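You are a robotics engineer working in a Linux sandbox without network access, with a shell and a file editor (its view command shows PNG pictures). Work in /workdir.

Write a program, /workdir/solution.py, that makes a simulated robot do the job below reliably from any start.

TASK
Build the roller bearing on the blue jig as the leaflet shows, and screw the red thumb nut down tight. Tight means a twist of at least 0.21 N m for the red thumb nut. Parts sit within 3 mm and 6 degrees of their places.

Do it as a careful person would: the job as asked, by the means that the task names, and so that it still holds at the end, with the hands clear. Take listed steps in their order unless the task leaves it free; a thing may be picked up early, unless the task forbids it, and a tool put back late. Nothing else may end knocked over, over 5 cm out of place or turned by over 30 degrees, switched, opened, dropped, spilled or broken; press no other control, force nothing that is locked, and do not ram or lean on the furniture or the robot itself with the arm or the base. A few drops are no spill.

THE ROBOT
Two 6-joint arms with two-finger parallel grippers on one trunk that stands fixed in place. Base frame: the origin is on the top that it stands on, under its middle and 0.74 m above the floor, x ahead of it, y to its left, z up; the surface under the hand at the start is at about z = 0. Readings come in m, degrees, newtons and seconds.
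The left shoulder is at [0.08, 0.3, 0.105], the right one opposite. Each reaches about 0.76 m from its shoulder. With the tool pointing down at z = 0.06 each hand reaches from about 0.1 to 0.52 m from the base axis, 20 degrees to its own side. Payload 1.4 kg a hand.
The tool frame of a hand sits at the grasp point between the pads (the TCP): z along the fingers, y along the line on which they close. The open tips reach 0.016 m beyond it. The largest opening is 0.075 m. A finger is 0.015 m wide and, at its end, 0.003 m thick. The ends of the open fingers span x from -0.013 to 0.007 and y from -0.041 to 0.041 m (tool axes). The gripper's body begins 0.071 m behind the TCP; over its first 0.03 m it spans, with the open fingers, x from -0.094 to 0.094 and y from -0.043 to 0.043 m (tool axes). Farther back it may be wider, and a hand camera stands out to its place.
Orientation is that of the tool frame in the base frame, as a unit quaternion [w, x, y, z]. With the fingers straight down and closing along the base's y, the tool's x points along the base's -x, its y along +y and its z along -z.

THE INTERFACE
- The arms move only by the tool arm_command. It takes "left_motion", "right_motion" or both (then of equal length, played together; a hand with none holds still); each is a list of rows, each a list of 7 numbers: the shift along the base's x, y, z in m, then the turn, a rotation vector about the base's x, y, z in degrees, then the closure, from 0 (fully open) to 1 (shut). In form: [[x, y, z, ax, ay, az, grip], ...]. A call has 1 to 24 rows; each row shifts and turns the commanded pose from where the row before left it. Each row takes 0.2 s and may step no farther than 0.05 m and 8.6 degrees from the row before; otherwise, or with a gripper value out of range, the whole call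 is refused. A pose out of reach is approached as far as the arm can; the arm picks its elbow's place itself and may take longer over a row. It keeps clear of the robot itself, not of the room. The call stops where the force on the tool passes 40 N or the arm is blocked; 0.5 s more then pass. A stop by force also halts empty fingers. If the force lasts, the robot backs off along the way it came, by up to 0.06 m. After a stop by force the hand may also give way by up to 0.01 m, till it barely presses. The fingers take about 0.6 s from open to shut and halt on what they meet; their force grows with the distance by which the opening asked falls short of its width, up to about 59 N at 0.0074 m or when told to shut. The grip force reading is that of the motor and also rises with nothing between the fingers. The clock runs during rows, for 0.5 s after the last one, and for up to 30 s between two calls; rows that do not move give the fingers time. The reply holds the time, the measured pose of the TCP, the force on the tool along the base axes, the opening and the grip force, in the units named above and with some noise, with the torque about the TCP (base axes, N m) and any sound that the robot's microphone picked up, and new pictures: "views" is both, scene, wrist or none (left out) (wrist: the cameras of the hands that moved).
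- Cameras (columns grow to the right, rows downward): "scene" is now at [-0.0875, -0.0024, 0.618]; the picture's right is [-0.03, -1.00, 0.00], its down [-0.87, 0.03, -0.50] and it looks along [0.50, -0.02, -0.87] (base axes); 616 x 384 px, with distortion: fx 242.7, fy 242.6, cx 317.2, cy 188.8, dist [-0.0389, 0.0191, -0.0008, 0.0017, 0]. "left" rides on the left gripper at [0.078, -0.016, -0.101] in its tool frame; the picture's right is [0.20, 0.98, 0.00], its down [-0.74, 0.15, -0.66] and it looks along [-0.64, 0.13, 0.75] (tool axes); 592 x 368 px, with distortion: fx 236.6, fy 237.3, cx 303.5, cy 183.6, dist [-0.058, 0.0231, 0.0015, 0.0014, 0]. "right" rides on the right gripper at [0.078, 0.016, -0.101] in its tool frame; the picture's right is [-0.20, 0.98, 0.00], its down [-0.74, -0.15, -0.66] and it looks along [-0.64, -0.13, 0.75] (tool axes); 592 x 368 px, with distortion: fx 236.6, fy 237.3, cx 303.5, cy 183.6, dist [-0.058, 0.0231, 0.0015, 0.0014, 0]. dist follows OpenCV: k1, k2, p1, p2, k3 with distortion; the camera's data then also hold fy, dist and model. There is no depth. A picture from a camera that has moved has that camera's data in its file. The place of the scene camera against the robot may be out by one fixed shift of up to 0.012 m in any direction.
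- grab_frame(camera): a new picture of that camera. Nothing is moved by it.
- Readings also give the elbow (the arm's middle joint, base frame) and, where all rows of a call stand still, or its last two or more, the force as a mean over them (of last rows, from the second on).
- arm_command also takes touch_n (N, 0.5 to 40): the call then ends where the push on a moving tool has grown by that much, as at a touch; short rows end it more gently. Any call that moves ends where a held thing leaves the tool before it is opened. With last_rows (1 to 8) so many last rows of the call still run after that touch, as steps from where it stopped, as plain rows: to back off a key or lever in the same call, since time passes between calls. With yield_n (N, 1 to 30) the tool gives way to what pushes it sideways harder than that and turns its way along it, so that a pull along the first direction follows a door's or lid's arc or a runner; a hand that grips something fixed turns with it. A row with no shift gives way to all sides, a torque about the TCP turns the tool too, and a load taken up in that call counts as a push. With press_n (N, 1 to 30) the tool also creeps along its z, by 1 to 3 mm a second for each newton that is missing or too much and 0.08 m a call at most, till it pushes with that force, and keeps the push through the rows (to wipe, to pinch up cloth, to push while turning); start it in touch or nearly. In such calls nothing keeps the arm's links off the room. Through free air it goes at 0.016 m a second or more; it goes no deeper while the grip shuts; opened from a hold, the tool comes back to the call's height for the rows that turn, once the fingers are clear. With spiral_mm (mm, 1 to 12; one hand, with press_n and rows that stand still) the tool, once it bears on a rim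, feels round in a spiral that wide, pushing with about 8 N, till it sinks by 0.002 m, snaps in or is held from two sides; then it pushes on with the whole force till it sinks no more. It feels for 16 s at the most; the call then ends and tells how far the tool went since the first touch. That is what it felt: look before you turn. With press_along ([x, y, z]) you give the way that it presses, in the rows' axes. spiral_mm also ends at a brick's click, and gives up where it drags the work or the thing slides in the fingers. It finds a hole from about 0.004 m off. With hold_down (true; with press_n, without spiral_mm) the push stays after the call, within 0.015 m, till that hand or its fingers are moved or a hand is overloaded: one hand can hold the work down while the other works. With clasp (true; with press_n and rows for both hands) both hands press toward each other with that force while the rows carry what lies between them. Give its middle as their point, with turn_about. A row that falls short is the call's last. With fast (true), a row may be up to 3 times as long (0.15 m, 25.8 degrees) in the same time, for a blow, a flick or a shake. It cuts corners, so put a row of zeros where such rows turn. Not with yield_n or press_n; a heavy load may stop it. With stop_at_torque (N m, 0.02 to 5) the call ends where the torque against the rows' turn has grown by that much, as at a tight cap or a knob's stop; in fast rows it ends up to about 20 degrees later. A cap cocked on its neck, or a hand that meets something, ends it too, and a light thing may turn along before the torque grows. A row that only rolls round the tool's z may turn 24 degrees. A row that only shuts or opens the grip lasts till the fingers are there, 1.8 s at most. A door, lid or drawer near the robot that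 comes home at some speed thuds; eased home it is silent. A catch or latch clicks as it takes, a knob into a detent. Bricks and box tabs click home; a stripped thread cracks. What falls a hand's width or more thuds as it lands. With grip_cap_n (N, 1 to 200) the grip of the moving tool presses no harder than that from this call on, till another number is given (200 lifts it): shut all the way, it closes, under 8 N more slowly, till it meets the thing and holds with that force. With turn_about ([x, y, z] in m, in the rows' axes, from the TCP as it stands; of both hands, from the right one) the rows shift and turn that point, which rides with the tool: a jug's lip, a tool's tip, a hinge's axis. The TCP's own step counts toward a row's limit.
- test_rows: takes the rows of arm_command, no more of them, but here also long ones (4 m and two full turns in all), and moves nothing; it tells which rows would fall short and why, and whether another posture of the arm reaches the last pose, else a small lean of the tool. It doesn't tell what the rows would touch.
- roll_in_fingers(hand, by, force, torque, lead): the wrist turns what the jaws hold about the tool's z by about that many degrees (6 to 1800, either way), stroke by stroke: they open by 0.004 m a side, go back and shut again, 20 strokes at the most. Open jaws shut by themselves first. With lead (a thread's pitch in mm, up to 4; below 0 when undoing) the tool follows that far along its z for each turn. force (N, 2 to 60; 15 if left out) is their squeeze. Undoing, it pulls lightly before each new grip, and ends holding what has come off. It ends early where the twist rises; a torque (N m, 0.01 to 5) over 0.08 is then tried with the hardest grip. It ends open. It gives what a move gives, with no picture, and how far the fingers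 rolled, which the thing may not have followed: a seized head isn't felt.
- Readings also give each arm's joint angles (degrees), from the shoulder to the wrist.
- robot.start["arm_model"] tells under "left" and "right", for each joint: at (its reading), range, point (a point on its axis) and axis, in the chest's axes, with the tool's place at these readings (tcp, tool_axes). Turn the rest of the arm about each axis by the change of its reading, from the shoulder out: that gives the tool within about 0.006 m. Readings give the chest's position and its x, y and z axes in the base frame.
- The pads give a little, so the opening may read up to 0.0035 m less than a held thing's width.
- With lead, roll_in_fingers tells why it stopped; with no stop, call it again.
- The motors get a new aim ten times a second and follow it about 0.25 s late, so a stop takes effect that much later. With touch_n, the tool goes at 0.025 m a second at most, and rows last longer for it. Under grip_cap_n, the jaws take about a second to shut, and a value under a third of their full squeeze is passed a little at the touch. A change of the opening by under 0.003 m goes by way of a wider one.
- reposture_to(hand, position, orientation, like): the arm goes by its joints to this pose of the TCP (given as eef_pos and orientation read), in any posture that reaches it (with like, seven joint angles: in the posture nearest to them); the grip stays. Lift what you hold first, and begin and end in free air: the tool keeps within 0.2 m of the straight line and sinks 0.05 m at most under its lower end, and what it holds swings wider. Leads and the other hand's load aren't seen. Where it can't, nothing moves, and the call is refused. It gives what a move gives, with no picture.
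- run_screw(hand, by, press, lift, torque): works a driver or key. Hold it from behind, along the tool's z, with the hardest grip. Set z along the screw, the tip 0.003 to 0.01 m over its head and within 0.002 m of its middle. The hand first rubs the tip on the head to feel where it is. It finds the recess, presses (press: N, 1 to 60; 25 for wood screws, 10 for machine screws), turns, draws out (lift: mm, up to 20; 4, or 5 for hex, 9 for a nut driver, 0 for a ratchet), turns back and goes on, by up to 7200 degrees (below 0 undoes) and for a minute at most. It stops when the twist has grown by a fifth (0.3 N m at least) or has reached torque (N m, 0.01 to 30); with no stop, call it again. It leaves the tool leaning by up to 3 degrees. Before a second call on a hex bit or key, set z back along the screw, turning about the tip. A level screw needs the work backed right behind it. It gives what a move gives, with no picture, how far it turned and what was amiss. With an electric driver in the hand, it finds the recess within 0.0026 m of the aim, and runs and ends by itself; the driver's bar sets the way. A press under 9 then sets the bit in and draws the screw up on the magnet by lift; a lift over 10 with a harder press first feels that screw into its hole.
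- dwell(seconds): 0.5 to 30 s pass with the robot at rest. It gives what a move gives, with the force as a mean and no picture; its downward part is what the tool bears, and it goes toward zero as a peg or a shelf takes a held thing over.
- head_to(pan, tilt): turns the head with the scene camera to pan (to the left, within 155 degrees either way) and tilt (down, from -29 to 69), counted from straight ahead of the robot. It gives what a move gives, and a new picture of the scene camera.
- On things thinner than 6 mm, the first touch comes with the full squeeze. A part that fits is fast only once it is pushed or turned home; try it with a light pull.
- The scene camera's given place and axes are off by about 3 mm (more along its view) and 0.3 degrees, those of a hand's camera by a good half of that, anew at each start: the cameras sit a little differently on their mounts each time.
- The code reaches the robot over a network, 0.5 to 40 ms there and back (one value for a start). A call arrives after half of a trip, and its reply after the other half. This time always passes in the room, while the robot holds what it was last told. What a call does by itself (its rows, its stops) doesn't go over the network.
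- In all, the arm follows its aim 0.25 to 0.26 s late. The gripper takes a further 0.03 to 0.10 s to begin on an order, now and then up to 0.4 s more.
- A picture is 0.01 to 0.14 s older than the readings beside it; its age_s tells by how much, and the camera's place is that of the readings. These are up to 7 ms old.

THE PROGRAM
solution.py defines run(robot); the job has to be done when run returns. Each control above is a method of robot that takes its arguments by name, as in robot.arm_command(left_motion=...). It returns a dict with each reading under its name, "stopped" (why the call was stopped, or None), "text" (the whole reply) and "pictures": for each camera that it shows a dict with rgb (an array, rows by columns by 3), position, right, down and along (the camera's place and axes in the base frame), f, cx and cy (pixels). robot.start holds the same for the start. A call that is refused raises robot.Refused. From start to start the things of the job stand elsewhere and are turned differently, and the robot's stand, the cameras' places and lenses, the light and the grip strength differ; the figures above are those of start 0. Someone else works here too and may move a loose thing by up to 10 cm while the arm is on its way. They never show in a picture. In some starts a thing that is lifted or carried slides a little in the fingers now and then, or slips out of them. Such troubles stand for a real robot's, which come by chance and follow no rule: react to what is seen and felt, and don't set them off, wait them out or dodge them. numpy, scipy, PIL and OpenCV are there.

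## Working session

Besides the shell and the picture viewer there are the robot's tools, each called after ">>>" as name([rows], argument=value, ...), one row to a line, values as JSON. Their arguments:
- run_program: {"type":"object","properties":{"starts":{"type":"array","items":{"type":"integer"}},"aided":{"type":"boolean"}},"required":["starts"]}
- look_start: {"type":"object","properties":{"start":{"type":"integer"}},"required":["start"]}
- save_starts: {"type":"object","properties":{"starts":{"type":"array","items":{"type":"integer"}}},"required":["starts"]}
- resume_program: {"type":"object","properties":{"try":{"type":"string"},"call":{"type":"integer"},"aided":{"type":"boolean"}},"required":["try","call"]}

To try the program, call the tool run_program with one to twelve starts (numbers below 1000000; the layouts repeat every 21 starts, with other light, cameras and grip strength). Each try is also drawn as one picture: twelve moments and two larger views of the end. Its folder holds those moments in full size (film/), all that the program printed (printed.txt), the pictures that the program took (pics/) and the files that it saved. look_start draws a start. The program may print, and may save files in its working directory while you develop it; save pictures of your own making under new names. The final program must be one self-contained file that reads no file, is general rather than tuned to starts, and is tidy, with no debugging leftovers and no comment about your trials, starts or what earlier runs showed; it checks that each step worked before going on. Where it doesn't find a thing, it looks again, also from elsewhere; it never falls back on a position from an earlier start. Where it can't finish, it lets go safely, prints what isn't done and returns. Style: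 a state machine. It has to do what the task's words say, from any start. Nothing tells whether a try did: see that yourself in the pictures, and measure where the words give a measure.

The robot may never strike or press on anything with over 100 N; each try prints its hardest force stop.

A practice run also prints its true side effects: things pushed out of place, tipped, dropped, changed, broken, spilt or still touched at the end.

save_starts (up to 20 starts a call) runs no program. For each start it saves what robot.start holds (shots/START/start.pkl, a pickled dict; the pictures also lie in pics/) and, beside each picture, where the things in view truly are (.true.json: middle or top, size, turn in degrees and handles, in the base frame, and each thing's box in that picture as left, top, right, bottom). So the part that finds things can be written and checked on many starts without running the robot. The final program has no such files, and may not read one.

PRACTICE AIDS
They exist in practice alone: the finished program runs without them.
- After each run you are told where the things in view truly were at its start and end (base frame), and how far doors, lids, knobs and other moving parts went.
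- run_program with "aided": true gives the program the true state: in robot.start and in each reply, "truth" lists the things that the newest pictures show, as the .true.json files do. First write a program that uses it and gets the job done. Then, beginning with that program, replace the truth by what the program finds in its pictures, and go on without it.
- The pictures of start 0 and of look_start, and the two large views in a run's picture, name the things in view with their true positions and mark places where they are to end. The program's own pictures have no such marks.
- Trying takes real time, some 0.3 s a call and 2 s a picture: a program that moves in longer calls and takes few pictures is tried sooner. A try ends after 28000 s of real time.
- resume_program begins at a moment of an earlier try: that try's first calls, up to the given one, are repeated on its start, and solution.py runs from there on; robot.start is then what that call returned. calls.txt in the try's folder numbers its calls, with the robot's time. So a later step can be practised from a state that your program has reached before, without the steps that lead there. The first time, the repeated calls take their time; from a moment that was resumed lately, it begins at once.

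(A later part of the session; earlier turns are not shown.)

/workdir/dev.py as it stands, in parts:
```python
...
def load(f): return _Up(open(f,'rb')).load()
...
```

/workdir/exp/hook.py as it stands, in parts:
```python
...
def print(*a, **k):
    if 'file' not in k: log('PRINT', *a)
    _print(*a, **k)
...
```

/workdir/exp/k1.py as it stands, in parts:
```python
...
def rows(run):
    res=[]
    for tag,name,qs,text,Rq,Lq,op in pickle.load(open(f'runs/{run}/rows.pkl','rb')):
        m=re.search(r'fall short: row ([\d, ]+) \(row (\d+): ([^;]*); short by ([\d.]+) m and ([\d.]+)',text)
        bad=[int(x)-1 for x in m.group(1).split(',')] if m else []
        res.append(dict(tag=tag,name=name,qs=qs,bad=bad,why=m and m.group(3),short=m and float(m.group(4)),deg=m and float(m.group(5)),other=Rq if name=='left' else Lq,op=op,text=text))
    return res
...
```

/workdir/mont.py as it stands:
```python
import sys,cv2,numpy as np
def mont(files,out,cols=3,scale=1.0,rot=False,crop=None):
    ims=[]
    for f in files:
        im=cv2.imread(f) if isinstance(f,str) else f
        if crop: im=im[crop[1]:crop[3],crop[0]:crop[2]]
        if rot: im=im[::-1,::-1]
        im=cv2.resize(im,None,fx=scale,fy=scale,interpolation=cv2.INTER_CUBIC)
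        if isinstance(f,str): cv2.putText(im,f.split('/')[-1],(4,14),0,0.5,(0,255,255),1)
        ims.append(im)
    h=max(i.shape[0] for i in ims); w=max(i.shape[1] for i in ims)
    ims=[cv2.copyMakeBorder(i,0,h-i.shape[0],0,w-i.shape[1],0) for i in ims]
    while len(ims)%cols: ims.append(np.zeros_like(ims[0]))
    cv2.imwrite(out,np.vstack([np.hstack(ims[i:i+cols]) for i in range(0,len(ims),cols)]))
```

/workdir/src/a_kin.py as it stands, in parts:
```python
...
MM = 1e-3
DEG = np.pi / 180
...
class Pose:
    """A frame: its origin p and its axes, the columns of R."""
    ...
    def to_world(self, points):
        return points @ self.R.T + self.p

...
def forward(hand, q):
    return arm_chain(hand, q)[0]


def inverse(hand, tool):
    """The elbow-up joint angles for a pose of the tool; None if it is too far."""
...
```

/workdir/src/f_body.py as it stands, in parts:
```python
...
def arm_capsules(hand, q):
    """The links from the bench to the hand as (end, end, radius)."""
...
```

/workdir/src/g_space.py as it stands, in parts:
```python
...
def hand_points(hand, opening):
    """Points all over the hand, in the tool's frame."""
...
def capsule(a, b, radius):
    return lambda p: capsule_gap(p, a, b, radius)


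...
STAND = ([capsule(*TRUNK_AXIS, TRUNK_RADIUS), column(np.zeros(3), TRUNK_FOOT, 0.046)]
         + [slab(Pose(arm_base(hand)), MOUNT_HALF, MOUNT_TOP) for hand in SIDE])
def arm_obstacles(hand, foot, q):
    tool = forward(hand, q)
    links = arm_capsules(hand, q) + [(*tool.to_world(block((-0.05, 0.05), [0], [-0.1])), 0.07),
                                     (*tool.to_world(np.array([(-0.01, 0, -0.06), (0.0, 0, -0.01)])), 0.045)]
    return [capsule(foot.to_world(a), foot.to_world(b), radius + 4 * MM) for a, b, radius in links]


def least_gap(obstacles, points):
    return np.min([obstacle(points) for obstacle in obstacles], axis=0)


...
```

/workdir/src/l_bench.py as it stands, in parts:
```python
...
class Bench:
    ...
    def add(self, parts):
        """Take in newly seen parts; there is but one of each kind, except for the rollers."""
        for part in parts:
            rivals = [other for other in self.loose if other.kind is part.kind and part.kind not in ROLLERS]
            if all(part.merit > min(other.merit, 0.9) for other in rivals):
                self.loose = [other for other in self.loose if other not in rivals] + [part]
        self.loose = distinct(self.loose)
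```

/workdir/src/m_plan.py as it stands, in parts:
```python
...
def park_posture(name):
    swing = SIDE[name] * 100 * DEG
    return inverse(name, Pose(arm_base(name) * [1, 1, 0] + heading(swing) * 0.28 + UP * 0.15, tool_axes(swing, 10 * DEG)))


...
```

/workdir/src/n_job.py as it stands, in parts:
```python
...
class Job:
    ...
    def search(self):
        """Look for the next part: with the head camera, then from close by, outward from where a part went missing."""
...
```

```bash
cd /workdir && awk -F'[][]' '$2+0>=237 && $2+0<=290' runs/037_start129/trace.txt | grep -E 'move|arm_command|reposture|PRINT|==' | grep -v '== choose'| cut -c1-220 | head -90; cat src/a_kin.py | sed -n 90,202p
```

```text
[237  623.9]     arm_command left 8 p [282.7  83.1 110.6] w 19.8 F [1.3, -2.0, 0.5] T 0.02 3.9s
[237  623.9] == inspect 12
[237  623.9]    move ('right', 'roller', array([  86.96, -182.13,    0.  ]), 'pitch -22', 'cost 3.65', 'q', array([83.35, -1.13, 31.89, 80.13, -1.14, -4.29]), 'direct', False) cpu 5.0
[237  623.9] == approach 13
[238  634.0]     arm_command left 21 p [  9.4 572.8 148.1] w 74.8 F [-0.9, 1.7, 0.2] T -0.05 8.4s
[239  639.6]     arm_command right 24 p [  81.4 -170.6   87.5] w 32.4 F [2.2, 1.5, 0.7] T -0.04 5.4s
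[240  640.5]     arm_command right 2 p [  81.4 -170.6   87.5] w 32.4 F [0.5, 0.6, 0.0] T -0.03 2.8s
[240  640.5] == grasp 13
[241  642.0]     arm_command right 8 p [  79.8 -173.7   64. ] w 32.4 F [0.2, 1.0, 1.2] T 0.03 1.6s
[241  642.0] PRINT Setback: the right arm stopped: right hand out of reach, approached as far as the arm can
[241  642.0] == recover 13
[242  642.9]     reposture_to right 0 p [  98.5 -173.4   83.4] w 32.4 F [-0.6, 0.2, 0.2] T -0.03 0.9s
[243  645.2]     arm_command right 9 p [  80.  -172.9  109.9] w 32.4 F [0.0, -0.2, -0.3] T -0.01 3.5s
[243  645.2]    move ('left', 'roller', array([  85.67, -181.45,    0.  ]), 'pitch 40', 'cost 4.08', 'q', array([-85.56,  18.75,   7.52,  23.45,  -5.15,   2.45]), 'direct', False) cpu 7.8
[243  645.2] == approach 13
[244  660.3]     arm_command right 23 p [  10.4 -576.5  149.3] w 74.4 F [0.5, 2.5, -1.4] T 0.01 12.7s
[245  665.9]     arm_command left 24 p [420.2 102.9  95.7] w 31.8 F [-0.8, -0.5, -0.5] T 0.02 4.9s
[246  669.2]     arm_command left 14 p [  78.9 -164.5   78. ] w 31.8 F [-0.7, 1.5, -1.0] T 0.02 6.0s
[246  669.2] == grasp 13
[247  671.6]     arm_command left 8 p [  85.7 -171.9   75.6] w 31.8 F [-0.3, -0.4, 0.9] T 0.0 2.2s
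[247  671.6] PRINT Setback: the left arm stopped: left hand out of reach, approached as far as the arm can
[247  671.6] == recover 13
[248  672.4]     reposture_to left 0 p [ 119.3 -163.6   73.1] w 31.8 F [0.3, 0.4, -0.5] T -0.02 0.9s
[249  674.8]     arm_command left 9 p [  84.1 -171.8  119.4] w 31.8 F [-0.8, 0.0, -0.2] T 0.03 4.3s
[249  674.8]    move ('right', 'roller', array([  86.52, -181.83,    0.  ]), 'pitch -30', 'cost 6.40', 'q', array([83.84,  6.8 , 29.09, 83.57, -1.65, -3.51]), 'direct', False) cpu 7.3
[249  674.8] == approach 13
[250  690.1]     arm_command left 24 p [320.1 526.7 134.7] w 75.1 F [0.8, 1.7, -0.1] T -0.03 12.0s
[251  692.8]     arm_command left 11 p [  9.  571.9 149.7] w 75.1 F [0.0, 2.1, 0.6] T -0.04 2.7s
[252  698.4]     arm_command right 24 p [  79.4 -172.8   84.6] w 31.7 F [-0.2, 0.4, 1.4] T -0.04 5.5s
[253  699.7]     arm_command right 3 p [  79.6 -173.3   85. ] w 31.7 F [-0.1, -0.6, -1.0] T -0.01 3.3s
[253  699.7] == grasp 13
[254  701.1]     arm_command right 7 p [  80.3 -173.6   74.5] w 31.7 F [-0.8, -0.1, 0.7] T -0.04 1.5s
[254  701.1] PRINT Setback: the right arm stopped: right hand out of reach, approached as far as the arm can
[254  701.1] == recover 13
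[255  702.0]     reposture_to right 0 p [ 115.5 -176.2   78.1] w 31.7 F [-0.3, 0.0, -0.1] T -0.06 1.0s
[256  704.4]     arm_command right 9 p [  80.3 -174.2  110.5] w 31.7 F [0.4, -0.3, -0.2] T 0.02 4.2s
[256  704.4]    move ('left', 'roller', array([  85.71, -181.58,    0.  ]), 'pitch 40', 'cost 6.58', 'q', array([-85.54,  18.74,   7.51,  23.42,  -5.18,   2.44]), 'direct', False) cpu 8.3
[256  704.4] == approach 13
[257  719.8]     arm_command right 23 p [  10.8 -574.   150.4] w 74.9 F [0.0, 0.9, -0.2] T -0.01 12.4s
[258  725.5]     arm_command left 24 p [414.8 106.1  93.1] w 31.7 F [-2.2, 0.8, -0.9] T 0.02 5.9s
[259  728.8]     arm_command left 14 p [  81.1 -165.5   81.6] w 31.7 F [0.1, 2.1, -1.5] T 0.01 5.1s
[259  728.8] == grasp 13
[260  731.5]     arm_command left 8 p [  82.3 -172.    39.5] w 31.7 F [-0.6, -0.1, 0.8] T 0.02 2.6s
[260  731.5] PRINT Setback: the left arm stopped: left hand out of reach, approached as far as the arm can
[260  731.5] == recover 13
[260  731.5] PRINT Setback: it found no way there; nothing moved
[260  731.5] == recover 13
[261  732.6]     arm_command left 9 p [  82.4 -172.4   39.6] w 31.7 F [-0.9, 0.9, 1.4] T -0.03 2.6s
[261  732.6] PRINT Setback: the left arm stopped: left hand out of reach, approached as far as the arm can
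[261  732.6] == recover 13
[262  733.5]     reposture_to left 0 p [  81.6 -175.2   75.5] w 31.7 F [-0.9, -1.1, -0.5] T 0.02 0.9s
[263  734.4]     arm_command left 10 p [  80.9 -171.6   74.7] w 31.7 F [0.0, -0.7, 2.0] T 0.04 2.7s
[263  734.4] PRINT Setback: the left arm stopped: left hand out of reach, approached as far as the arm can
[263  734.4] == recover 13
[264  735.3]     reposture_to left 0 p [ 121.  -162.7   71.6] w 31.7 F [0.9, -0.1, 0.3] T 0.02 0.9s
[265  737.9]     arm_command left 10 p [  78.5 -172.3  119.6] w 31.7 F [-0.3, 0.9, -1.1] T -0.02 3.9s
[265  737.9]    move ('left', 'roller', array([  86.18, -181.9 ,    0.  ]), 'pitch 50', 'cost 8.91', 'q', array([-77.16,  17.75,  13.15,  17.16, -33.7 ,  29.66]), 'direct', False) cpu 5.7
[265  737.9] == approach 13
[266  747.4]     arm_command left 7 p [  92.3 -165.4   86.2] w 31.7 F [-0.5, 0.8, -0.5] T 0.06 9.9s
[266  747.4] == grasp 13
[267  750.4]     arm_command left 8 p [  87.  -166.4   34.8] w 31.7 F [0.4, -1.0, 0.4] T 0.01 2.7s
[268  751.5]     arm_command left 3 p [  88.1 -170.6   37.9] w 31.7 F [0.0, -1.5, 0.1] T 0.02 1.1s
[269  752.4]     arm_command left 1 p [  87.8 -170.6   37.9] w 13.4 F [0.8, -0.1, 0.0] T 0.01 3.0s
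[269  752.4] == set_down 13
[270  755.4]     arm_command left 11 p [121.  -45.1  89.2] w 13.4 F [0.0, -1.1, -0.6] T -0.01 5.4s
[271  758.6]     arm_command left 9 p [119.8 -47.1  35.2] w 13.4 F [0.5, 0.3, -0.3] T 0.02 3.8s
[272  760.7]     arm_command left 7 p [121.1 -48.5  95.3] w 25.2 F [-0.1, -0.6, -0.5] T 0.01 2.9s
[272  760.7]    move ('left', 'roller', array([120.68, -60.33,   0.  ]), 'pitch 0', 'cost 0.00', 'q', array([-79.01,  30.46, -15.64,  74.88,  -2.8 ,  -4.68]), 'direct', True) cpu 0.8
[272  760.7] == approach 13
[273  764.5]     arm_command left 11 p [116.7 -57.8  86.5] w 32.5 F [-0.3, 0.4, -1.2] T -0.02 4.9s
[273  764.5] == grasp 13
[274  768.1]     arm_command left 8 p [116.6 -57.3  32.5] w 32.5 F [0.2, 0.7, 0.5] T -0.07 3.2s
[275  769.2]     arm_command left 3 p [117.6 -60.7  35.8] w 32.5 F [-0.4, -1.0, -0.2] T -0.01 1.2s
[276  770.4]     arm_command left 3 p [117.5 -60.6  35.6] w 32.5 F [-1.0, 0.8, 0.0] T 0.0 1.2s
[277  771.5]     arm_command left 3 p [117.5 -60.6  35.6] w 32.5 F [-0.9, 1.0, 0.3] T 0.01 1.1s
[278  772.6]     arm_command left 3 p [117.6 -60.4  35.7] w 32.5 F [0.5, -0.1, 0.7] T 0.0 1.2s
[279  773.8]     arm_command left 3 p [117.6 -60.1  34.1] w 32.5 F [0.0, -1.4, 0.0] T 0.04 1.2s
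[280  774.7]     arm_command left 1 p [116.8 -60.3  34.1] w 13.7 F [0.2, -1.1, -0.4] T 0.02 3.1s
[280  774.7] == carry 13
[281  779.9]     arm_command left 21 p [354.6  54.6  80.4] w 13.7 F [-0.1, -0.5, -1.0] T -0.02 8.3s
[281  779.9] == line_up 13
[282  781.4]     arm_command left 3 p [351.9  50.7  80.8] w 13.7 F [2.0, -1.9, 0.6] T -0.03 2.0s
[283  782.6]     arm_command left 3 p [351.5  51.1  80.4] w 13.7 F [1.3, -1.5, 0.3] T 0.03 1.5s
[284  783.7]     arm_command left 3 p [350.8  50.1  80.6] w 13.7 F [1.5, -1.7, -0.4] T 0.0 1.8s
[285  784.8]     arm_command left 3 p [350.7  50.   80.6] w 13.7 F [1.2, -1.7, -0.3] T 0.02 1.5s
[286  785.6]     arm_command left 1 p [350.7  50.1  80.6] w 13.7 F [1.3, -1.5, 0.2] T 0.01 2.9s
[287  787.0]     arm_command left 3 p [351.5  49.1  80.4] w 13.7 F [0.9, -0.7, -1.4] T -0.02 2.2s
[288  788.2]     arm_command left 3 p [351.6  50.1  80.3] w 13.7 F [0.2, -0.5, -1.3] T 0.01 1.6s
[289  789.3]     arm_command left 3 p [351.9  50.8  80.3] w 13.7 F [1.4, -0.7, -0.1] T -0.01 1.6s
[290  790.5]     arm_command left 3 p [352.2  51.1  80.3] w 13.7 F [0.6, -0.9, -0.6] T -0.01 1.6s
    def twist_to(self, other):
        return np.r_[other.p - self.p, vec_of(other.R @ self.R.T)]

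    @property
    def yaw(self):
        return float(np.arctan2(self.R[1, 0], self.R[0, 0]))

    @property
    def tilt(self):
        return float(np.arccos(np.clip(self.R[2, 2], -1, 1)))


FINGERS_DOWN = np.diag([-1.0, 1.0, -1.0])
FLANGE_TO_TOOL = np.array([[0, 0, 1.0], [0, 1, 0], [-1, 0, 0]])
WRIST_TO_TCP = np.array([0.044, 0.0, 0.1663])
SIDE = {"left": 1, "right": -1}
UPPER_ARM, FOREARM, WRIST_LINK = 0.264, np.array([0.245, 0.0, 0.06]), 0.074


def tool_axes(yaw, pitch=0.0, roll=0.0):
    """Fingers down, the camera looking along yaw; pitch tips them that way."""
    return rot_z(yaw) @ rot_y(-pitch) @ rot_x(roll) @ FINGERS_DOWN


def arm_base(hand):
    return np.array([0.06, 0.3 * SIDE[hand], 0.105])


def arm_chain(hand, q):
    """The tool's pose and the places of shoulder, elbow and both wrist joints."""
    R = rot_z(q[0])
    shoulder = arm_base(hand) + R[:, 0] * 0.02
    R = R @ rot_y(q[1])
    elbow = shoulder + R[:, 2] * UPPER_ARM
    R = R @ rot_y(q[2])
    wrist = elbow + R @ FOREARM
    R = R @ rot_y(q[3])
    swivel = wrist + R[:, 0] * WRIST_LINK
    R = R @ rot_z(q[4]) @ rot_x(q[5]) @ FLANGE_TO_TOOL
    return Pose(swivel + R @ WRIST_TO_TCP, R), (shoulder, elbow, wrist, swivel)


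def forward(hand, q):
    return arm_chain(hand, q)[0]


def inverse(hand, tool):
    """The elbow-up joint angles for a pose of the tool; None if it is too far."""
    w = tool.p - tool.R @ WRIST_TO_TCP - arm_base(hand)
    swing = np.arctan2(w[1], w[0])
    m = rot_z(-swing) @ tool.R @ FLANGE_TO_TOOL.T
    dip = np.arctan2(-m[2, 0], m[0, 0])
    r = np.hypot(w[0], w[1]) - 0.02 - WRIST_LINK * np.cos(dip)
    z = w[2] + WRIST_LINK * np.sin(dip)
    d = np.hypot(r, z)
    c = (UPPER_ARM ** 2 + d * d - FOREARM @ FOREARM) / (2 * UPPER_ARM * d)
    if abs(c) > 1:
        return None
    lean = np.arctan2(r, z) - np.arccos(c)
    rise = np.arctan2(z - UPPER_ARM * np.cos(lean), r - UPPER_ARM * np.sin(lean))
    bend = np.arctan2(FOREARM[2], FOREARM[0]) - rise - lean
    return np.array([swing, lean, bend, dip - lean - bend,
                     np.arcsin(np.clip(m[1, 0], -1, 1)), np.arctan2(-m[1, 2], m[1, 1])])


def joint_twists(hand, q, point):
    """How each joint (a column) shifts a point that rides on the tool, and turns the tool."""
    tool, (shoulder, elbow, wrist, swivel) = arm_chain(hand, q)
    across = heading(q[0] + np.pi / 2)
    axes = np.array([UP, across, across, across, np.cross(unit(swivel - wrist), across), tool.R[:, 2]])
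    places = np.array([arm_base(hand), shoulder, elbow, wrist, swivel, swivel])
    return np.vstack([np.cross(axes, point - places).T, axes.T])


NO_LOAD = (0.0, np.zeros(3))


def weight_torques(hand, q, load=NO_LOAD):
    """Roughly what the links and a load (mass, place in the hand) put on each joint, in N m."""
    tool, (shoulder, elbow, wrist, swivel) = arm_chain(hand, q)
    lumps = np.array([(shoulder + elbow) / 2, (elbow + wrist) / 2, (wrist + swivel) / 2,
                      swivel + tool.R @ [0.01, 0, 0.06], tool.to_world(load[1])])
    carried = np.triu(np.ones((6, 5)), -1)
    carried[5, 3] = 1
    weights = carried * [1.4, 1.0, 0.45, 1.2, load[0]] * 9.81
    twists = joint_twists(hand, q, np.zeros(3))
    return -(weights * (twists[2][:, None] + np.cross(twists[3:].T[:, None], lumps)[..., 2])).sum(1)


def joints_of_reply(hand, reply):
    """The joint angles that agree best with all of an arm's rounded readings."""
    a, s, turn = reply[hand + "_joint angles"], SIDE[hand], reply[hand + "_orientation"]
    q = np.array([-s * a[0], a[1], a[3] - 90, a[4], s * (a[5] - 90), -s * a[6]]) * DEG
    told = Pose(reply[hand + "_eef_pos"], Rotation.from_quat([*turn[1:], turn[0]]).as_matrix())
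    tool = forward(hand, q)
    slope = np.vstack([joint_twists(hand, q, tool.p), np.eye(6)])
    miss = np.r_[tool.twist_to(told), np.zeros(6)]
    weight = 1 / np.repeat([0.1 * MM, 0.05 * DEG, 0.035 * DEG, 0.035 * DEG], 3)
    return q + np.linalg.lstsq(slope * weight[:, None], miss * weight, rcond=None)[0]


def reading_of_joints(hand, q):
    s, d = SIDE[hand], q / DEG
    return [float(v) for v in (-s * d[0], d[1], 0, d[2] + 90, d[3], 90 + s * d[4], -s * d[5])]


JOINT_LOW = np.array([-140, -60, -70, -88, -88, -118]) * DEG
JOINT_HIGH = np.array([140, 110, 85, 88, 88, 118]) * DEG


def joint_room(q):
    """How far the nearest joint is from its end; below zero past it."""
    return -1.0 if q is None else float(np.minimum(q - JOINT_LOW, JOINT_HIGH - q).min())
```

```bash
cd /workdir && ls exp | tr '\n' ' '; echo; ls runs/036_start112; head -c 1500 runs/036_start112/printed.txt; grep -l test_rows exp/*.py
```

```text
C.pkl D.pkl P.pkl an1.py an2.py an3.py an4.py an5.py an6.py an7.py an8.py an9.py c1.py c2.py d1.py d2.py e1.py e2.py e3.py e4.py e40.py e41.py e42.py e43.py e44.py e45.py e46.py e47.py e48.py e49.py e5.py e50.py e51.py e_far.py edit1.py f1.py hook.py k1.py k10.py k2.py k3.npy k3.py k4.npy k4.py k5.npy k5.py k6.py k7.py k8.py k9.py l1.py l2.py l3.py l4.py lay.py lib0.py nut.py o1.py o10.py o2.py o3.py o4.py o5.py o6.py o7.py o8.py o9.py outer_views.pkl p1.py p2.py q1.pkl q1.py q10.py q11.py q2.py q3.py q4.py q5.py q6.py q7.py q8.py q9.py r1.py r2.py r3.py r4.py r5.py t1.py t2.py t3.py t4.py t_q2.py t_q4.py t_rows.py tb.py x1.py x_p.py x_s.py x_t.py z1.py z2.py z3.py z4.py z5.py z6.py z7.py z8.py z9.py zparts.pkl 
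calls.txt
film
film.png
pics
printed.txt
rows.pkl
solution.py
own 80.85084891319275
other 139.07978081703186
trunk 185.06015753746033
Traceback (most recent call last):
  File "solution.py", line 2446, in run
    place(L,-90,0.032,0.2,0.1,-5); own(L,-90,45)
    ~~~~~^^^^^^^^^^^^^^^^^^^^^^^^
  File "solution.py", line 2425, in place
    arm.follow([(inverse(arm.name,Pose(arm_base(arm.name)*[1,1,0]+heading(swing*DEG)*r+UP*z,tool_axes(swing*DEG,pitch*DEG))),BRISK)],opening)
    ~~~~~~~~~~^^^^^^^^^^^^^^^^^^^^^^^^^^^^^^^^^^^^^^^^^^^^^^^^^^^^^^^^^^^^^^^^^^^^^^^^^^^^^^^^^^^^^^^^^^^^^^^^^^^^^^^^^^^^^^^^^^^^^^^^^^^^^^^
  File "solution.py", line 1060, in follow
    self.send(aims[1:], grips, passed[1:-1], look)
    ~~~~~~~~~^^^^^^^^^^^^^^^^^^^^^^^^^^^^^^^^^^^^^
  File "solution.py", line 1022, in send
    raise Setback(f"the {self.name} arm stopped: {stop}")
<run_path>.Setback: the left arm stopped: left hand out of reach, approached as far as the arm can
exp/t_q2.py
exp/t_q4.py
exp/t_rows.py
```

```bash
cd /workdir && cat exp/t_q4.py | head -70; python3 - <<'E'
import pickle
f=open('runs/036_start3/rows.pkl','rb')
out=[]
try:
    while True: out.append(pickle.load(f))
except EOFError: pass
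print(len(out), type(out[0]))
o=out[0] if len(out)>1 else out[0][0]
import collections
R=out if len(out)>1 else out[0]
def find(x):
    if isinstance(x,dict): return x
    if isinstance(x,str) and len(x)>30: return x
    if isinstance(x,(list,tuple)):
        for y in x:
            r=find(y)
            if r: return r
seen=set()
import re
for o in R:
    t=find(o); k=re.sub(r'[-\d.]+','#',str(t))[:400]
    if k not in seen and len(seen)<8: seen.add(k); print(str(t)[:700]); print()
E
```

```text
import pickle,time
def run(robot):
    arms={n:Arm(robot,n) for n in SIDE}; R=arms['right']; L=arms['left']; out=[]; rng=np.random.default_rng(1); t0=time.time()
    def probe(arm,poses,tag):
        qs=[inverse(arm.name,p) for p in poses]; ok=[joint_room(q)>1*DEG for q in qs]
        if not any(ok): return 0
        a=ok.index(True); b=ok.index(False,a) if False in ok[a:] else len(ok); qs=qs[a:b]
        if len(qs)<6: return 0
        way=between(arm.aim,qs[0],1e9 if 0 else np.abs(qs[0]-arm.aim).max()/2.99)[:-1]
        P=[forward(arm.name,q) for q in [arm.aim]+way+qs]
        rows=[[*(a.twist_to(b)/np.repeat([1,DEG],3)).tolist(),arm.grip] for a,b in zip(P,P[1:])]
        try: r=robot.test_rows(**{arm.name+'_motion':rows})
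        except robot.Refused as e: print(tag,'refused',e); return 0
        out.append((tag,arm.name,np.array(way+qs),r['text'],R.q,L.q,arm.opening)); return 1
    U=rng.uniform
    def place(arm,swing,opening,r=0.3,z=0.14,pitch=10):
        arm.follow([(inverse(arm.name,Pose(arm_base(arm.name)*[1,1,0]+heading(swing*DEG)*r+UP*z,tool_axes(swing*DEG,pitch*DEG))),BRISK)],opening)
    def axes(a,pitches,J6=110): return rot_z(a)@rot_y(-U(*pitches)*DEG)@rot_x(U(-25,25)*DEG*(U()<0.6))@rot_z(U(-J6,J6)*DEG)@FINGERS_DOWN
    def own(arm,swing,n):
        k=0
        while k<n:
            a=(swing+U(-20,20))*DEG; A=axes(a,(-28,15)); z=U(0.008,0.05) if U()<0.6 else U(0.05,0.13)
            k+=probe(arm,[Pose(arm_base(arm.name)*[1,1,0]+heading(a)*r+UP*z,A) for r in np.linspace(0.23,0.07,22)],'own')
    place(R,-100,0.075,0.28,0.15)
    for swing,op in ((0,0.075),(-45,0.032),(60,0.032),(100,0.075)): place(L,swing,op); own(L,swing,45)
    print('own',time.time()-t0,flush=True); pickle.dump(out,open('rows.pkl','wb'))
    place(L,0,0.032); place(L,-55,0.032,0.42,0.14,15)
    k=0
    while k<130:
        d=heading(U(0,90)*DEG); end=arm_base('right')*[1,1,0]+UP*(U(0.008,0.05) if U()<0.7 else U(0.05,0.12))+np.array([U(-.02,.02),U(0,.04),0]); v=end+d*0.12-arm_base('left'); A=axes(np.arctan2(v[1],v[0]),(-5,45))
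        k+=probe(L,[Pose(end+d*r,A) for r in np.linspace(0.2,0.04,22)],'other')
    print('other',time.time()-t0,flush=True); pickle.dump(out,open('rows.pkl','wb'))
    place(L,-55,0.075,0.27,0.14,5); k=0
    while k<80:
        d=heading(U(-20,100)*DEG); end=UP*(U(0.008,0.05) if U()<0.6 else U(0.05,0.14)); v=end+d*0.1-arm_base('left'); A=axes(np.arctan2(v[1],v[0]),(-10,30))
        k+=probe(L,[Pose(end+d*r,A) for r in np.linspace(0.19,0.03,22)],'trunk')
    print('trunk',time.time()-t0,flush=True); pickle.dump(out,open('rows.pkl','wb'))
    place(L,-90,0.032,0.2,0.1,-5); own(L,-90,45)
    place(L,0,0.075); place(L,100,0.075,0.28,0.15); place(R,0,0.032); own(R,0,30);place(R,45,0.075); own(R,45,30)
    print('all',time.time()-t0,flush=True); pickle.dump(out,open('rows.pkl','wb')); print(len(out))
1 <class 'list'>
left hand would fall short: row 15, 16, 17, 18, 19, 20, 21, 22, 23, 24 (row 15: the arm would meet the robot's body; short by 0.01 m and 0.0 degrees; no clear posture reaches the last pose from here)

left hand would fall short: row 17, 18, 19, 20, 21, 22, 23, 24 (row 17: the arm would meet the robot's body; short by 0.008 m and 0.0 degrees; no clear posture reaches the last pose from here; it does with the tool turned by [19.0, 23.0, -1.0] degrees about the base axes)

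left hand would fall short: row 19, 20, 21, 22, 23, 24 (row 19: the arm would meet the robot's body; short by 0.01 m and 0.0 degrees; no clear posture reaches the last pose from here)

left hand would fall short: row 21, 22, 23, 24 (row 21: the arm would meet the robot's body; short by 0.004 m and 0.0 degrees; no clear posture reaches the last pose from here; it does with the tool turned by [-19.0, 23.0, 3.0] degrees about the base axes)

left hand would fall short: row 23, 24 (row 23: the arm would meet the robot's body; short by 0.008 m and 0.0 degrees; no clear posture reaches the last pose from here)

None

left hand would fall short: row 18, 19, 20, 21, 22, 23, 24 (row 18: the arm would meet the robot's body; short by 0.011 m and 0.0 degrees; no clear posture reaches the last pose from here)

left hand would fall short: row 13, 14, 15, 16, 17, 18, 19, 20, 21, 22, 23, 24 (row 13: the arm would meet the robot's body; short by 0.007 m and 0.0 degrees; no clear posture reaches the last pose from here)
```

```bash
cd /workdir && cat > exp/k11.py <<'E'
from dev import *
cases=[('right',[84.59,-6.13,33.91,78.03,2.94,5.29],(58.8,-174.1,77.7)),('right',[97.21,0.61,31.05,81.25,-2.44,-11.22],(58.9,-170.1,84.3)),
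('right',[109.11,-8.79,36.13,77.31,-6.12,-29.08],(58.4,-169.3,107.1)),('right',[71.99,-9.36,36.76,77.24,7.26,22.19],(62,-174.4,78.6)),
('left',[-94.67,25.83,-8.15,39.64,8.5,-17.96],(33.7,-181.5,85.3)),
('right',[83.35,-1.13,31.89,80.13,-1.14,-4.29],(79.8,-173.7,64)),('left',[-85.56,18.75,7.52,23.45,-5.15,2.45],(85.7,-171.9,75.6)),
('right',[83.84,6.8,29.09,83.57,-1.65,-3.51],(80.3,-173.6,74.5)),('left',[-85.54,18.74,7.51,23.42,-5.18,2.44],(82.3,-172,39.5)),('left',[-77.16,17.75,13.15,17.16,-33.7,29.66],(87,-166.4,34.8))]
for h,q,p in cases:
    T=forward(h,np.array(q)*DEG); T=Pose(np.array(p)*MM,T.R); q=inverse(h,T)
    pts=hand_points(h,0.032); W=T.to_world(pts); o='right' if h=='left' else 'left'
    obs=STAND+arm_obstacles(o,Pose(),park_posture(o)); L=arm_capsules(h,q)
    obs+= [capsule(*L[0]),capsule(*L[1])]
    names=['trunk','foot','mountL','mountR']+['o%d'%i for i in range(8)]+['sh','upper']
    g=[(ob(W).min()*1e3,n,pts[ob(W).argmin()]*1e3,W[ob(W).argmin()]*1e3) for ob,n in zip(obs,names)]
    g.sort(key=lambda x:x[0])
    print(h,p,(q/DEG).round(0),[(n,round(a,1),b.round(0).tolist(),c.round(0).tolist()) for a,n,b,c in g[:2]])
E
python3 exp/k11.py
```

```text
right (58.8, -174.1, 77.7) [85. -6. 36. 76.  3.  5.] [('mountR', np.float64(11.2), [6.0, -18.0, 16.0], [75.0, -188.0, 63.0]), ('upper', np.float64(27.5), [95.0, 10.0, -103.0], [39.0, -234.0, 203.0])]
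right (58.9, -170.1, 84.3) [ 97.   1.  32.  81.  -2. -11.] [('mountR', np.float64(14.0), [6.0, 16.0, 16.0], [47.0, -187.0, 72.0]), ('upper', np.float64(23.6), [95.0, 30.0, -103.0], [50.0, -223.0, 217.0])]
right (58.4, -169.3, 107.1) [108. -11.  33.  82.  -6. -30.] [('mountR', np.float64(32.9), [-3.0, 16.0, 16.0], [49.0, -183.0, 91.0]), ('trunk', np.float64(33.2), [-97.0, -49.0, -100.0], [2.0, -51.0, 175.0])]
right (62, -174.4, 78.6) [72. -9. 39. 75.  7. 22.] [('mountR', np.float64(6.1), [6.0, -18.0, 16.0], [69.0, -194.0, 64.0]), ('sh', np.float64(46.1), [7.0, -22.0, -6.0], [75.0, -193.0, 86.0])]
left (33.7, -181.5, 85.3) [-94.  26.  -5.  36.   8. -18.] [('mountR', np.float64(11.0), [6.0, -16.0, 16.0], [19.0, -190.0, 69.0]), ('trunk', np.float64(15.6), [97.0, -20.0, -125.0], [-22.0, -41.0, 137.0])]
right (79.8, -173.7, 64) [84.  0. 36. 75. -1. -4.] [('mountR', np.float64(13.1), [6.0, -18.0, 16.0], [98.0, -186.0, 51.0]), ('upper', np.float64(18.9), [102.0, 20.0, -113.0], [59.0, -228.0, 206.0])]
left (85.7, -171.9, 75.6) [-85.  19.  10.  21.  -5.   3.] [('mountR', np.float64(13.9), [-3.0, 18.0, 16.0], [104.0, -185.0, 64.0]), ('trunk', np.float64(34.4), [97.0, -32.0, -113.0], [57.0, -24.0, 100.0])]
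right (80.3, -173.6, 74.5) [84.  8. 31. 81. -2. -3.] [('mountR', np.float64(11.3), [6.0, -18.0, 16.0], [98.0, -188.0, 63.0]), ('upper', np.float64(25.2), [102.0, 20.0, -113.0], [60.0, -206.0, 223.0])]
left (82.3, -172, 39.5) [-86.  22.  15.  13.  -5.   2.] [('foot', np.float64(11.5), [95.0, -30.0, -103.0], [55.0, -33.0, 57.0]), ('mountR', np.float64(12.0), [-10.0, 19.0, 11.0], [101.0, -187.0, 37.0])]
left (87, -166.4, 34.8) [-78.  22.  21.   5. -33.  29.] [('mountR', np.float64(10.0), [-10.0, 19.0, 11.0], [96.0, -189.0, 35.0]), ('foot', np.float64(60.5), [0.0, -49.0, -100.0], [87.0, -75.0, 98.0])]
```

```bash
cd /workdir && cat > exp/k12.py <<'E'
from dev import *
import re
D=pickle.load(open('runs/036_start3/rows.pkl','rb'))+pickle.load(open('runs/036_start112/rows.pkl','rb'))
res={}
for tag,h,Q,text,Rq,Lq,op in D:
    m=re.search(r'fall short: row (\d+)',text)
    if not m or 'body' not in text: continue
    k=int(m.group(1))-1
    if k<4: continue
    pts=hand_points(h,op); o='right' if h=='left' else 'left'
    def gaps(q):
        W=forward(h,q).to_world(pts); L=arm_capsules(h,q)
        obs=STAND+[lambda p:least_gap(arm_obstacles(o,Pose(),Rq if o=='right' else Lq),p),capsule(*L[0]),capsule(*L[1])]
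        return np.array([ob(W) for ob in obs])*1e3,W
    a,_=gaps(Q[k-1]); b,W=gaps(Q[k]); i,j=np.unravel_index(b.argmin(),b.shape)
    name=['trunk','foot','mount','mount','other','sh','upper'][i]; part='tip' if pts[j,2]>0 else 'finger' if pts[j,2]>-0.061 else 'body' if j<len(pts)-31 else 'cam'
    res.setdefault((name,part),[]).append((a[i].min(),b[i].min(),W[j]*1e3,pts[j]*1e3))
for k,r in sorted(res.items()):
    a=np.array([x[0] for x in r]); b=np.array([x[1] for x in r])
    print(k,len(r),'last ok: min %.1f q10 %.1f med %.1f | first bad: med %.1f q90 %.1f max %.1f'%(a.min(),np.quantile(a,.1),np.median(a),np.median(b),np.quantile(b,.9),b.max()))
for x in sorted(res[('mount','tip')],key=lambda x:-x[1])[:14]: print(np.round(x[0],1),np.round(x[1],1),x[2].round(0),x[3].round(0))
print()
for x in sorted(res[('mount','tip')],key=lambda x:x[0])[:8]: print(np.round(x[0],1),np.round(x[1],1),x[2].round(0),x[3].round(0))
E
python3 exp/k12.py
```

```text
('foot', 'finger') 8 last ok: min -0.4 q10 -0.3 med 1.8 | first bad: med -3.1 q90 -1.8 max -1.7
('foot', 'tip') 18 last ok: min -5.5 q10 -3.4 med 1.2 | first bad: med -4.6 q90 -2.2 max -1.5
('mount', 'body') 14 last ok: min 0.9 q10 1.2 med 6.8 | first bad: med 4.1 q90 7.2 max 8.2
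('mount', 'finger') 149 last ok: min -5.8 q10 0.7 med 5.0 | first bad: med 0.8 q90 5.5 max 9.3
('mount', 'tip') 79 last ok: min -6.4 q10 -1.9 med 4.8 | first bad: med -0.7 q90 4.0 max 8.3
('other', 'body') 9 last ok: min 2.5 q10 2.7 med 6.6 | first bad: med 0.7 q90 3.9 max 4.0
('sh', 'body') 26 last ok: min -7.4 q10 -4.7 med 2.6 | first bad: med -4.1 q90 0.1 max 0.1
('sh', 'cam') 74 last ok: min -0.0 q10 1.7 med 5.6 | first bad: med 0.7 q90 4.2 max 7.4
('sh', 'finger') 82 last ok: min -0.6 q10 1.0 med 4.3 | first bad: med -2.4 q90 1.7 max 4.9
('sh', 'tip') 18 last ok: min 1.3 q10 2.6 med 4.5 | first bad: med -3.0 q90 -0.5 max 0.1
('trunk', 'body') 36 last ok: min -12.4 q10 -6.6 med 1.8 | first bad: med -5.3 q90 3.1 max 12.4
('trunk', 'cam') 10 last ok: min -6.0 q10 -6.0 med -5.1 | first bad: med -9.6 q90 -7.6 max -7.6
('trunk', 'finger') 14 last ok: min -1.9 q10 0.1 med 6.5 | first bad: med -0.5 q90 2.5 max 2.6
('trunk', 'tip') 10 last ok: min -7.3 q10 -3.9 med 1.6 | first bad: med -6.0 q90 -0.5 max -0.4
('upper', 'cam') 14 last ok: min 0.4 q10 0.9 med 4.9 | first bad: med -0.4 q90 2.7 max 3.3
13.3 8.3 [  73. -191.   20.] [-10. -16.  11.]
12.8 8.2 [  73. -191.   20.] [-10. -16.  11.]
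13.9 7.1 [  70. -192.   61.] [  7. -20.   6.]
13.4 6.6 [  70. -192.   61.] [  7. -21.   6.]
12.6 5.1 [ 66. 406.  30.] [  6. -40.  16.]
12.5 5.1 [ 67. 406.  30.] [  6. -40.  16.]
11.8 4.2 [  52. -195.   30.] [  6. -18.  16.]
11.7 4.1 [ 69. 405.  42.] [  6. -40.  16.]
11.6 4.0 [ 69. 405.  42.] [  6. -40.  16.]
11.3 3.8 [ 84. 405.  55.] [-3. 16. 16.]
11.3 3.7 [  52. -195.   30.] [  6. -19.  16.]
11.1 3.6 [ 84. 405.  55.] [-3. 16. 16.]
7.2 3.0 [  98. -250.   24.] [  6. -18.  16.]
9.9 2.9 [  87. -196.   29.] [ -3. -18.  16.]

-6.4 -10.0 [ 85. 212.  17.] [  6. -19.  16.]
-6.3 -9.9 [ 85. 212.  17.] [  6. -19.  16.]
-5.1 -10.4 [ 83. 391.  17.] [ 3. 19. 16.]
-3.0 -5.9 [ 89. 392.  26.] [  7. -16.  11.]
-3.0 -5.9 [ 89. 392.  26.] [  7. -16.  11.]
-2.0 -7.5 [ 32. 393.  27.] [ 3. 40. 16.]
-1.9 -9.5 [ 85. 391.  15.] [  6. -40.  16.]
-1.9 -7.4 [ 32. 394.  27.] [ 3. 40. 16.]
```

```bash
cd /workdir && awk -F'[][]' '$2+0>=25 && $2+0<=62' runs/037_start117/trace.txt | grep -v -E 'fit sight|look bias|built \[' | cut -c1-200 | head -70;  awk -F'[][]' '$2+0>=44 && $2+0<=62' runs/037_start112/trace.txt | grep -v -E 'fit sight|look bias|built \[' | cut -c1-200 | head -30
```

```text
[ 25  108.5]     arm_command left 9 p [262.8 112.2 109.8] w 63.5 F [-0.6, 0.5, -0.2] T 0.02 5.7s
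[ 25  108.5]       miss [-0.05 -0.2   0.49 -0.36 -0.06  0.1 ] mm [-0.74  0.25 -1.21]
[ 25  108.5] == inspect 0
[ 25  108.5]       fit seated inner_ring_shape sup 0.94 n 49 d [-0.72 -0.12  0.07] [ 0.01 -0.02  0.  ]
[ 25  108.5] == choose 1
[ 25  108.5]    move ('left', 'cage', array([ 65.22, 153.97,   0.  ]), 'pitch 0', 'cost 1.28', 'q', array([-73.88, -17.61,  38.75,  65.4 ,  -0.95, -42.68]), 'direct', True) cpu 2.5
[ 25  108.5] == approach 1
[ 26  113.9]     arm_command left 9 p [ 76.4 125.4  80.9] w 74.7 F [0.4, -0.9, 0.1] T -0.02 7.4s
[ 26  113.9]       miss [ 0.53  0.39  0.26 -0.27 -0.34  0.54] mm [ 0.8   0.53 -2.02]
[ 26  113.9] == grasp 1
[ 27  119.8]     arm_command left 8 p [ 77.3 124.8  29. ] w 74.7 F [-0.2, 0.2, 0.5] T -0.01 4.6s
[ 27  119.8]       miss [ 0.03 -0.26  0.1   0.4   0.08  0.03] mm [-0.19  1.95  0.37]
[ 27  119.8]       swung [ 0.   -0.62 -0.17] part-goal [-0.25  2.66  0.25] q [-73.88 -14.28  49.03  51.69  -0.76 -42.8 ]
[ 28  121.0]     arm_command left 3 p [ 77.8 123.3  28.9] w 74.7 F [0.5, -0.9, 0.2] T -0.02 1.5s
[ 28  121.0]       trim miss [0.   0.24 0.24]
[ 29  122.4]     arm_command left 1 p [ 77.8 123.2  28.9] w 62.3 F [0.6, -0.2, 0.0] T 0.03 5.5s
[ 29  122.4]       fit measure_held cage_shape sup 0.83 n 194 d [-0.22 -0.16  0.84] [-0.06 -0.13  0.33]
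[ 29  122.4]       fit measure_held cage_shape sup 0.84 n 197 d [-0.22 -0.16  0.85] [-0.05 -0.13  0.32]
[ 29  122.4]       fit measure_held cage_shape sup 0.82 n 193 d [-0.22 -0.16 -2.11] [-0.08 -0.13  0.32]
[ 29  122.4]       fit measure_held cage_shape sup 0.84 n 197 d [-0.22 -0.15  3.84] [-0.05 -0.12  0.32]
[ 29  122.4]       fit measure_held cage_shape sup 0.82 n 193 d [-0.21 -0.13  6.78] [-0.05 -0.08  0.29]
[ 29  122.4]       fit measure_held cage_shape sup 0.83 n 197 d [-0.19 -0.11  9.64] [-0.06 -0.08  0.2 ]
[ 29  122.4]       held True [27.76 -0.27 24.93] [ -0.09  -0.04 -57.3 ] vs plan [ 0.32 -0.1  -0.53]
[ 29  122.4] == carry 1
[ 30  127.3]     arm_command left 15 p [229.1  85.8 116. ] w 62.4 F [-7.5, -0.1, -2.2] T 0.16 9.3s
[ 30  127.3]       miss [-1.26  0.22  0.63  4.84 -5.37 -2.97] mm [-33.54   4.69  -1.96]
[ 30  127.3]       fit measure_held cage_shape sup 0.15 n 35 d [ 0.34 -0.05 -1.28] [ 0.5   0.04 -0.12]
[ 30  127.3]       fit measure_held cage_shape sup 0.20 n 50 d [ 1.06 -0.78 -3.47] [-2.33 -0.09  0.24]
[ 30  127.3]       fit measure_held cage_shape sup 0.13 n 31 d [ 2.09 -0.91  0.58] [ 0.13  0.01 -0.06]
[ 30  127.3]       fit measure_held cage_shape sup 0.20 n 51 d [ 0.91 -1.12 -0.92] [-2.66 -0.11  0.34]
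[ 30  127.3]       fit measure_held cage_shape sup 0.19 n 44 d [ 0.52 -2.37  1.61] [ 0.32 -0.   -0.04]
[ 30  127.3]       fit measure_held cage_shape sup 0.18 n 47 d [ 0.12 -2.43  2.82] [-4.08 -0.15  0.58]
[ 30  127.3]       held False [27.76 -0.27 24.93] [ -0.09  -0.04 -57.3 ] vs plan [ 0.32 -0.1  -0.53]
[ 30  127.3] PRINT Setback: the cage has shifted in the fingers
[ 30  127.3] == recover 1
[ 30  127.3] == set_down 1
[ 31  132.7]     arm_command left 17 p [313.6 284.3  77.8] w 62.4 F [0.0, 0.5, -1.2] T -0.04 8.3s
[ 31  132.7]       miss [-0.14  0.03 -0.02  0.13  0.26  0.32] mm [-0.44  0.41 -0.01]
[ 32  137.8]     arm_command left 9 p [309.8 282.5  26. ] w 62.3 F [-1.3, 0.3, 3.2] T -0.02 6.3s
[ 32  137.8]       miss [ 0.01 -0.7  -0.44  1.88  0.    0.03] mm [-4.27  0.29  5.46]
[ 33  140.0]     arm_command left 7 p [311.6 283.   77.5] w 75.1 F [-0.3, 0.5, -0.4] T -0.03 3.7s
[ 33  140.0]       miss [-0.04  0.17  0.06 -0.46 -0.06 -0.03] mm [ 1.51 -0.45 -1.18]
[ 33  140.0] == choose 1
[ 33  140.0]    move ('left', 'cage', array([279.98, 285.47,   0.  ]), 'pitch 0', 'cost 0.25', 'q', array([-2.95,  2.93, 21.77, 62.46, -0.45, -3.18]), 'direct', True) cpu 2.4
[ 33  140.0] == approach 1
[ 34  143.8]     arm_command left 4 p [307.5 284.1  77.2] w 75.1 F [1.7, -0.4, 1.0] T 0.0 5.2s
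[ 34  143.8]       miss [-0.14  0.22  0.15  0.08  0.06  0.17] mm [-1.25 -0.24 -1.43]
[ 34  143.8] == grasp 1
[ 35  150.5]     arm_command left 8 p [301.5 284.6  40.3] w 75.1 F [0.0, 2.9, 15.3] T -0.03 6.8s
[ 35  150.5]       miss [ 0.5  -1.57 -1.73  4.73 -0.76  0.18] mm [-7.78  0.26 15.11]
[ 35  150.5]       swung [ 3.51 -2.97  0.04] part-goal [-8.1  -0.07 15.59] q [-1.11  4.6  29.25 54.48 -1.28 -9.19]
[ 36  151.6]     arm_command left 3 p [301.5 284.4  39.5] w 75.1 F [-2.2, 3.1, 13.9] T -0.01 2.4s
[ 37  152.8]     arm_command left 3 p [301.5 284.3  39.5] w 75.1 F [-1.7, 2.5, 14.4] T -0.01 1.4s
[ 38  154.0]     arm_command left 3 p [301.6 284.4  39.5] w 75.1 F [0.1, 2.1, 15.3] T -0.04 1.6s
[ 39  155.1]     arm_command left 3 p [301.6 284.3  39.6] w 75.1 F [0.7, 2.5, 15.6] T -0.02 1.5s
[ 40  156.3]     arm_command left 3 p [301.6 284.3  39.6] w 75.1 F [-0.2, 1.7, 15.0] T 0.04 1.4s
[ 41  157.4]     arm_command left 3 p [301.6 284.2  39.5] w 75.1 F [-0.1, 2.8, 13.9] T 0.01 1.6s
[ 42  158.6]     arm_command left 3 p [301.6 284.2  39.5] w 75.1 F [0.1, 2.8, 14.6] T -0.01 1.4s
[ 43  159.7]     arm_command left 3 p [301.6 284.2  39.4] w 75.1 F [0.0, 3.2, 15.7] T 0.01 2.5s
[ 43  159.7]       trim miss [-1.94  4.25 -0.55]
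[ 43  159.7] PRINT Setback: the fingers did not get down beside the cage
[ 43  159.7] == recover 1
[ 44  162.2]     arm_command left 9 p [301.6 284.  108.9] w 75.1 F [1.1, 1.3, -0.6] T 0.01 4.7s
[ 44  162.2]       miss [-0.03 -0.09  0.2  -0.15 -0.05 -0.1 ] mm [-0.31 -0.33 -0.49]
[ 44  162.2] == choose 1
[ 44  162.2]    move ('left', 'cage', array([280.  , 280.97,   0.  ]), 'pitch 0', 'cost 0.26', 'q', array([-9.41,  2.46, 22.19, 62.44, -0.56, 12.24]), 'direct', True) cpu 2.2
[ 44  162.2] == approach 1
[ 45  170.7]     arm_command left 7 p [305.2 267.3  76.1] w 75.1 F [0.8, 0.0, -0.4] T 0.02 8.4s
[ 45  170.7]       miss [ 0.18  0.2   0.47 -0.36 -0.06 -0.4 ] mm [-1.    0.48 -2.76]
[ 45  170.7] == grasp 1
[ 44  176.6]     arm_command left 9 p [313.4 108.7 111.4] w 63.2 F [-0.3, 0.5, -1.9] T -0.01 5.0s
[ 44  176.6]       miss [ 0.   -0.05  0.64 -0.51 -0.   -0.1 ] mm [-0.52  0.29 -2.51]
[ 44  176.6] == inspect 0
[ 44  176.6]       fit seated inner_ring_shape sup 0.98 n 50 d [-0.31  0.08 -0.06] [-0.01 -0.02  0.  ]
[ 44  176.6] == choose 1
[ 44  176.6]    move ('left', 'cage', array([400.42, 312.48,   0.  ]), 'pitch 0', 'cost 0.27', 'q', array([ 5.6 , 24.86, -6.58, 64.92, -2.57, -8.19]), 'direct', True) cpu 2.0
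[ 44  176.6] == approach 1
[ 45  182.0]     arm_command left 11 p [425.1 327.   78.5] w 75.1 F [-0.1, 0.0, 0.0] T 0.0 7.2s
[ 45  182.0]       miss [ 0.39  0.    0.63 -0.16  0.35  0.27] mm [-2.51  3.5  -2.71]
[ 45  182.0] == grasp 1
[ 46  187.3]     arm_command left 9 p [419.4 310.   40.2] w 75.1 F [0.7, 1.8, 9.0] T -0.03 6.6s
[ 46  187.3]       miss [ 0.06 -1.11 -1.19  2.76 -2.    0.06] mm [-3.44 -5.66 12.7 ]
[ 46  187.3]       swung [ 2.11 -1.59  2.05] part-goal [-3.51 -6.75 13.26] q [ 4.82 25.07  2.8  55.94 -4.71 -8.62]
[ 47  188.4]     arm_command left 3 p [419.4 310.7  39.4] w 75.1 F [-1.1, 0.3, 8.0] T 0.0 2.4s
[ 48  189.6]     arm_command left 3 p [419.4 310.5  39.3] w 75.1 F [-1.5, -0.8, 6.4] T -0.03 1.4s
[ 49  190.7]     arm_command left 3 p [419.6 310.5  39.5] w 75.1 F [-1.1, -0.3, 7.3] T -0.02 2.3s
[ 50  191.9]     arm_command left 3 p [419.6 310.3  39.5] w 75.1 F [-0.2, 1.3, 8.9] T -0.01 2.0s
[ 51  193.0]     arm_command left 3 p [419.6 310.4  39.5] w 75.1 F [-0.2, 0.3, 8.9] T -0.02 1.3s
[ 52  194.1]     arm_command left 3 p [419.6 310.3  39.5] w 75.1 F [0.2, 0.1, 7.9] T 0.0 1.3s
[ 53  195.3]     arm_command left 3 p [419.7 310.4  39.5] w 75.1 F [-0.1, 0.8, 8.3] T 0.0 1.4s
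[ 54  196.4]     arm_command left 3 p [419.7 310.4  39.5] w 75.1 F [-0.2, 0.6, 9.3] T -0.02 1.4s
[ 54  196.4]       trim miss [-1.65  2.19 -2.06]
[ 54  196.4] PRINT Setback: the fingers did not get down beside the cage
[ 54  196.4] == recover 1
[ 55  198.8]     arm_command left 9 p [419.9 310.4 111. ] w 75.1 F [1.8, -0.1, -0.1] T -0.01 4.5s
[ 55  198.8]       miss [-0.09 -0.01  0.22 -0.2  -0.09 -0.08] mm [-0.   -0.87 -0.84]
[ 55  198.8] == choose 1
[ 55  198.8]    move ('left', 'cage', array([400.41, 304.58,   0.  ]), 'pitch 0', 'cost 0.28', 'q', array([-1.09, 24.39, -6.02, 64.76, -2.65, 14.81]), 'direct', True) cpu 2.3
[ 55  198.8] == approach 1
[ 56  207.1]     arm_command left 7 p [424.8 295.2  79. ] w 75.1 F [0.1, 0.0, 0.7] T 0.0 8.5s
```

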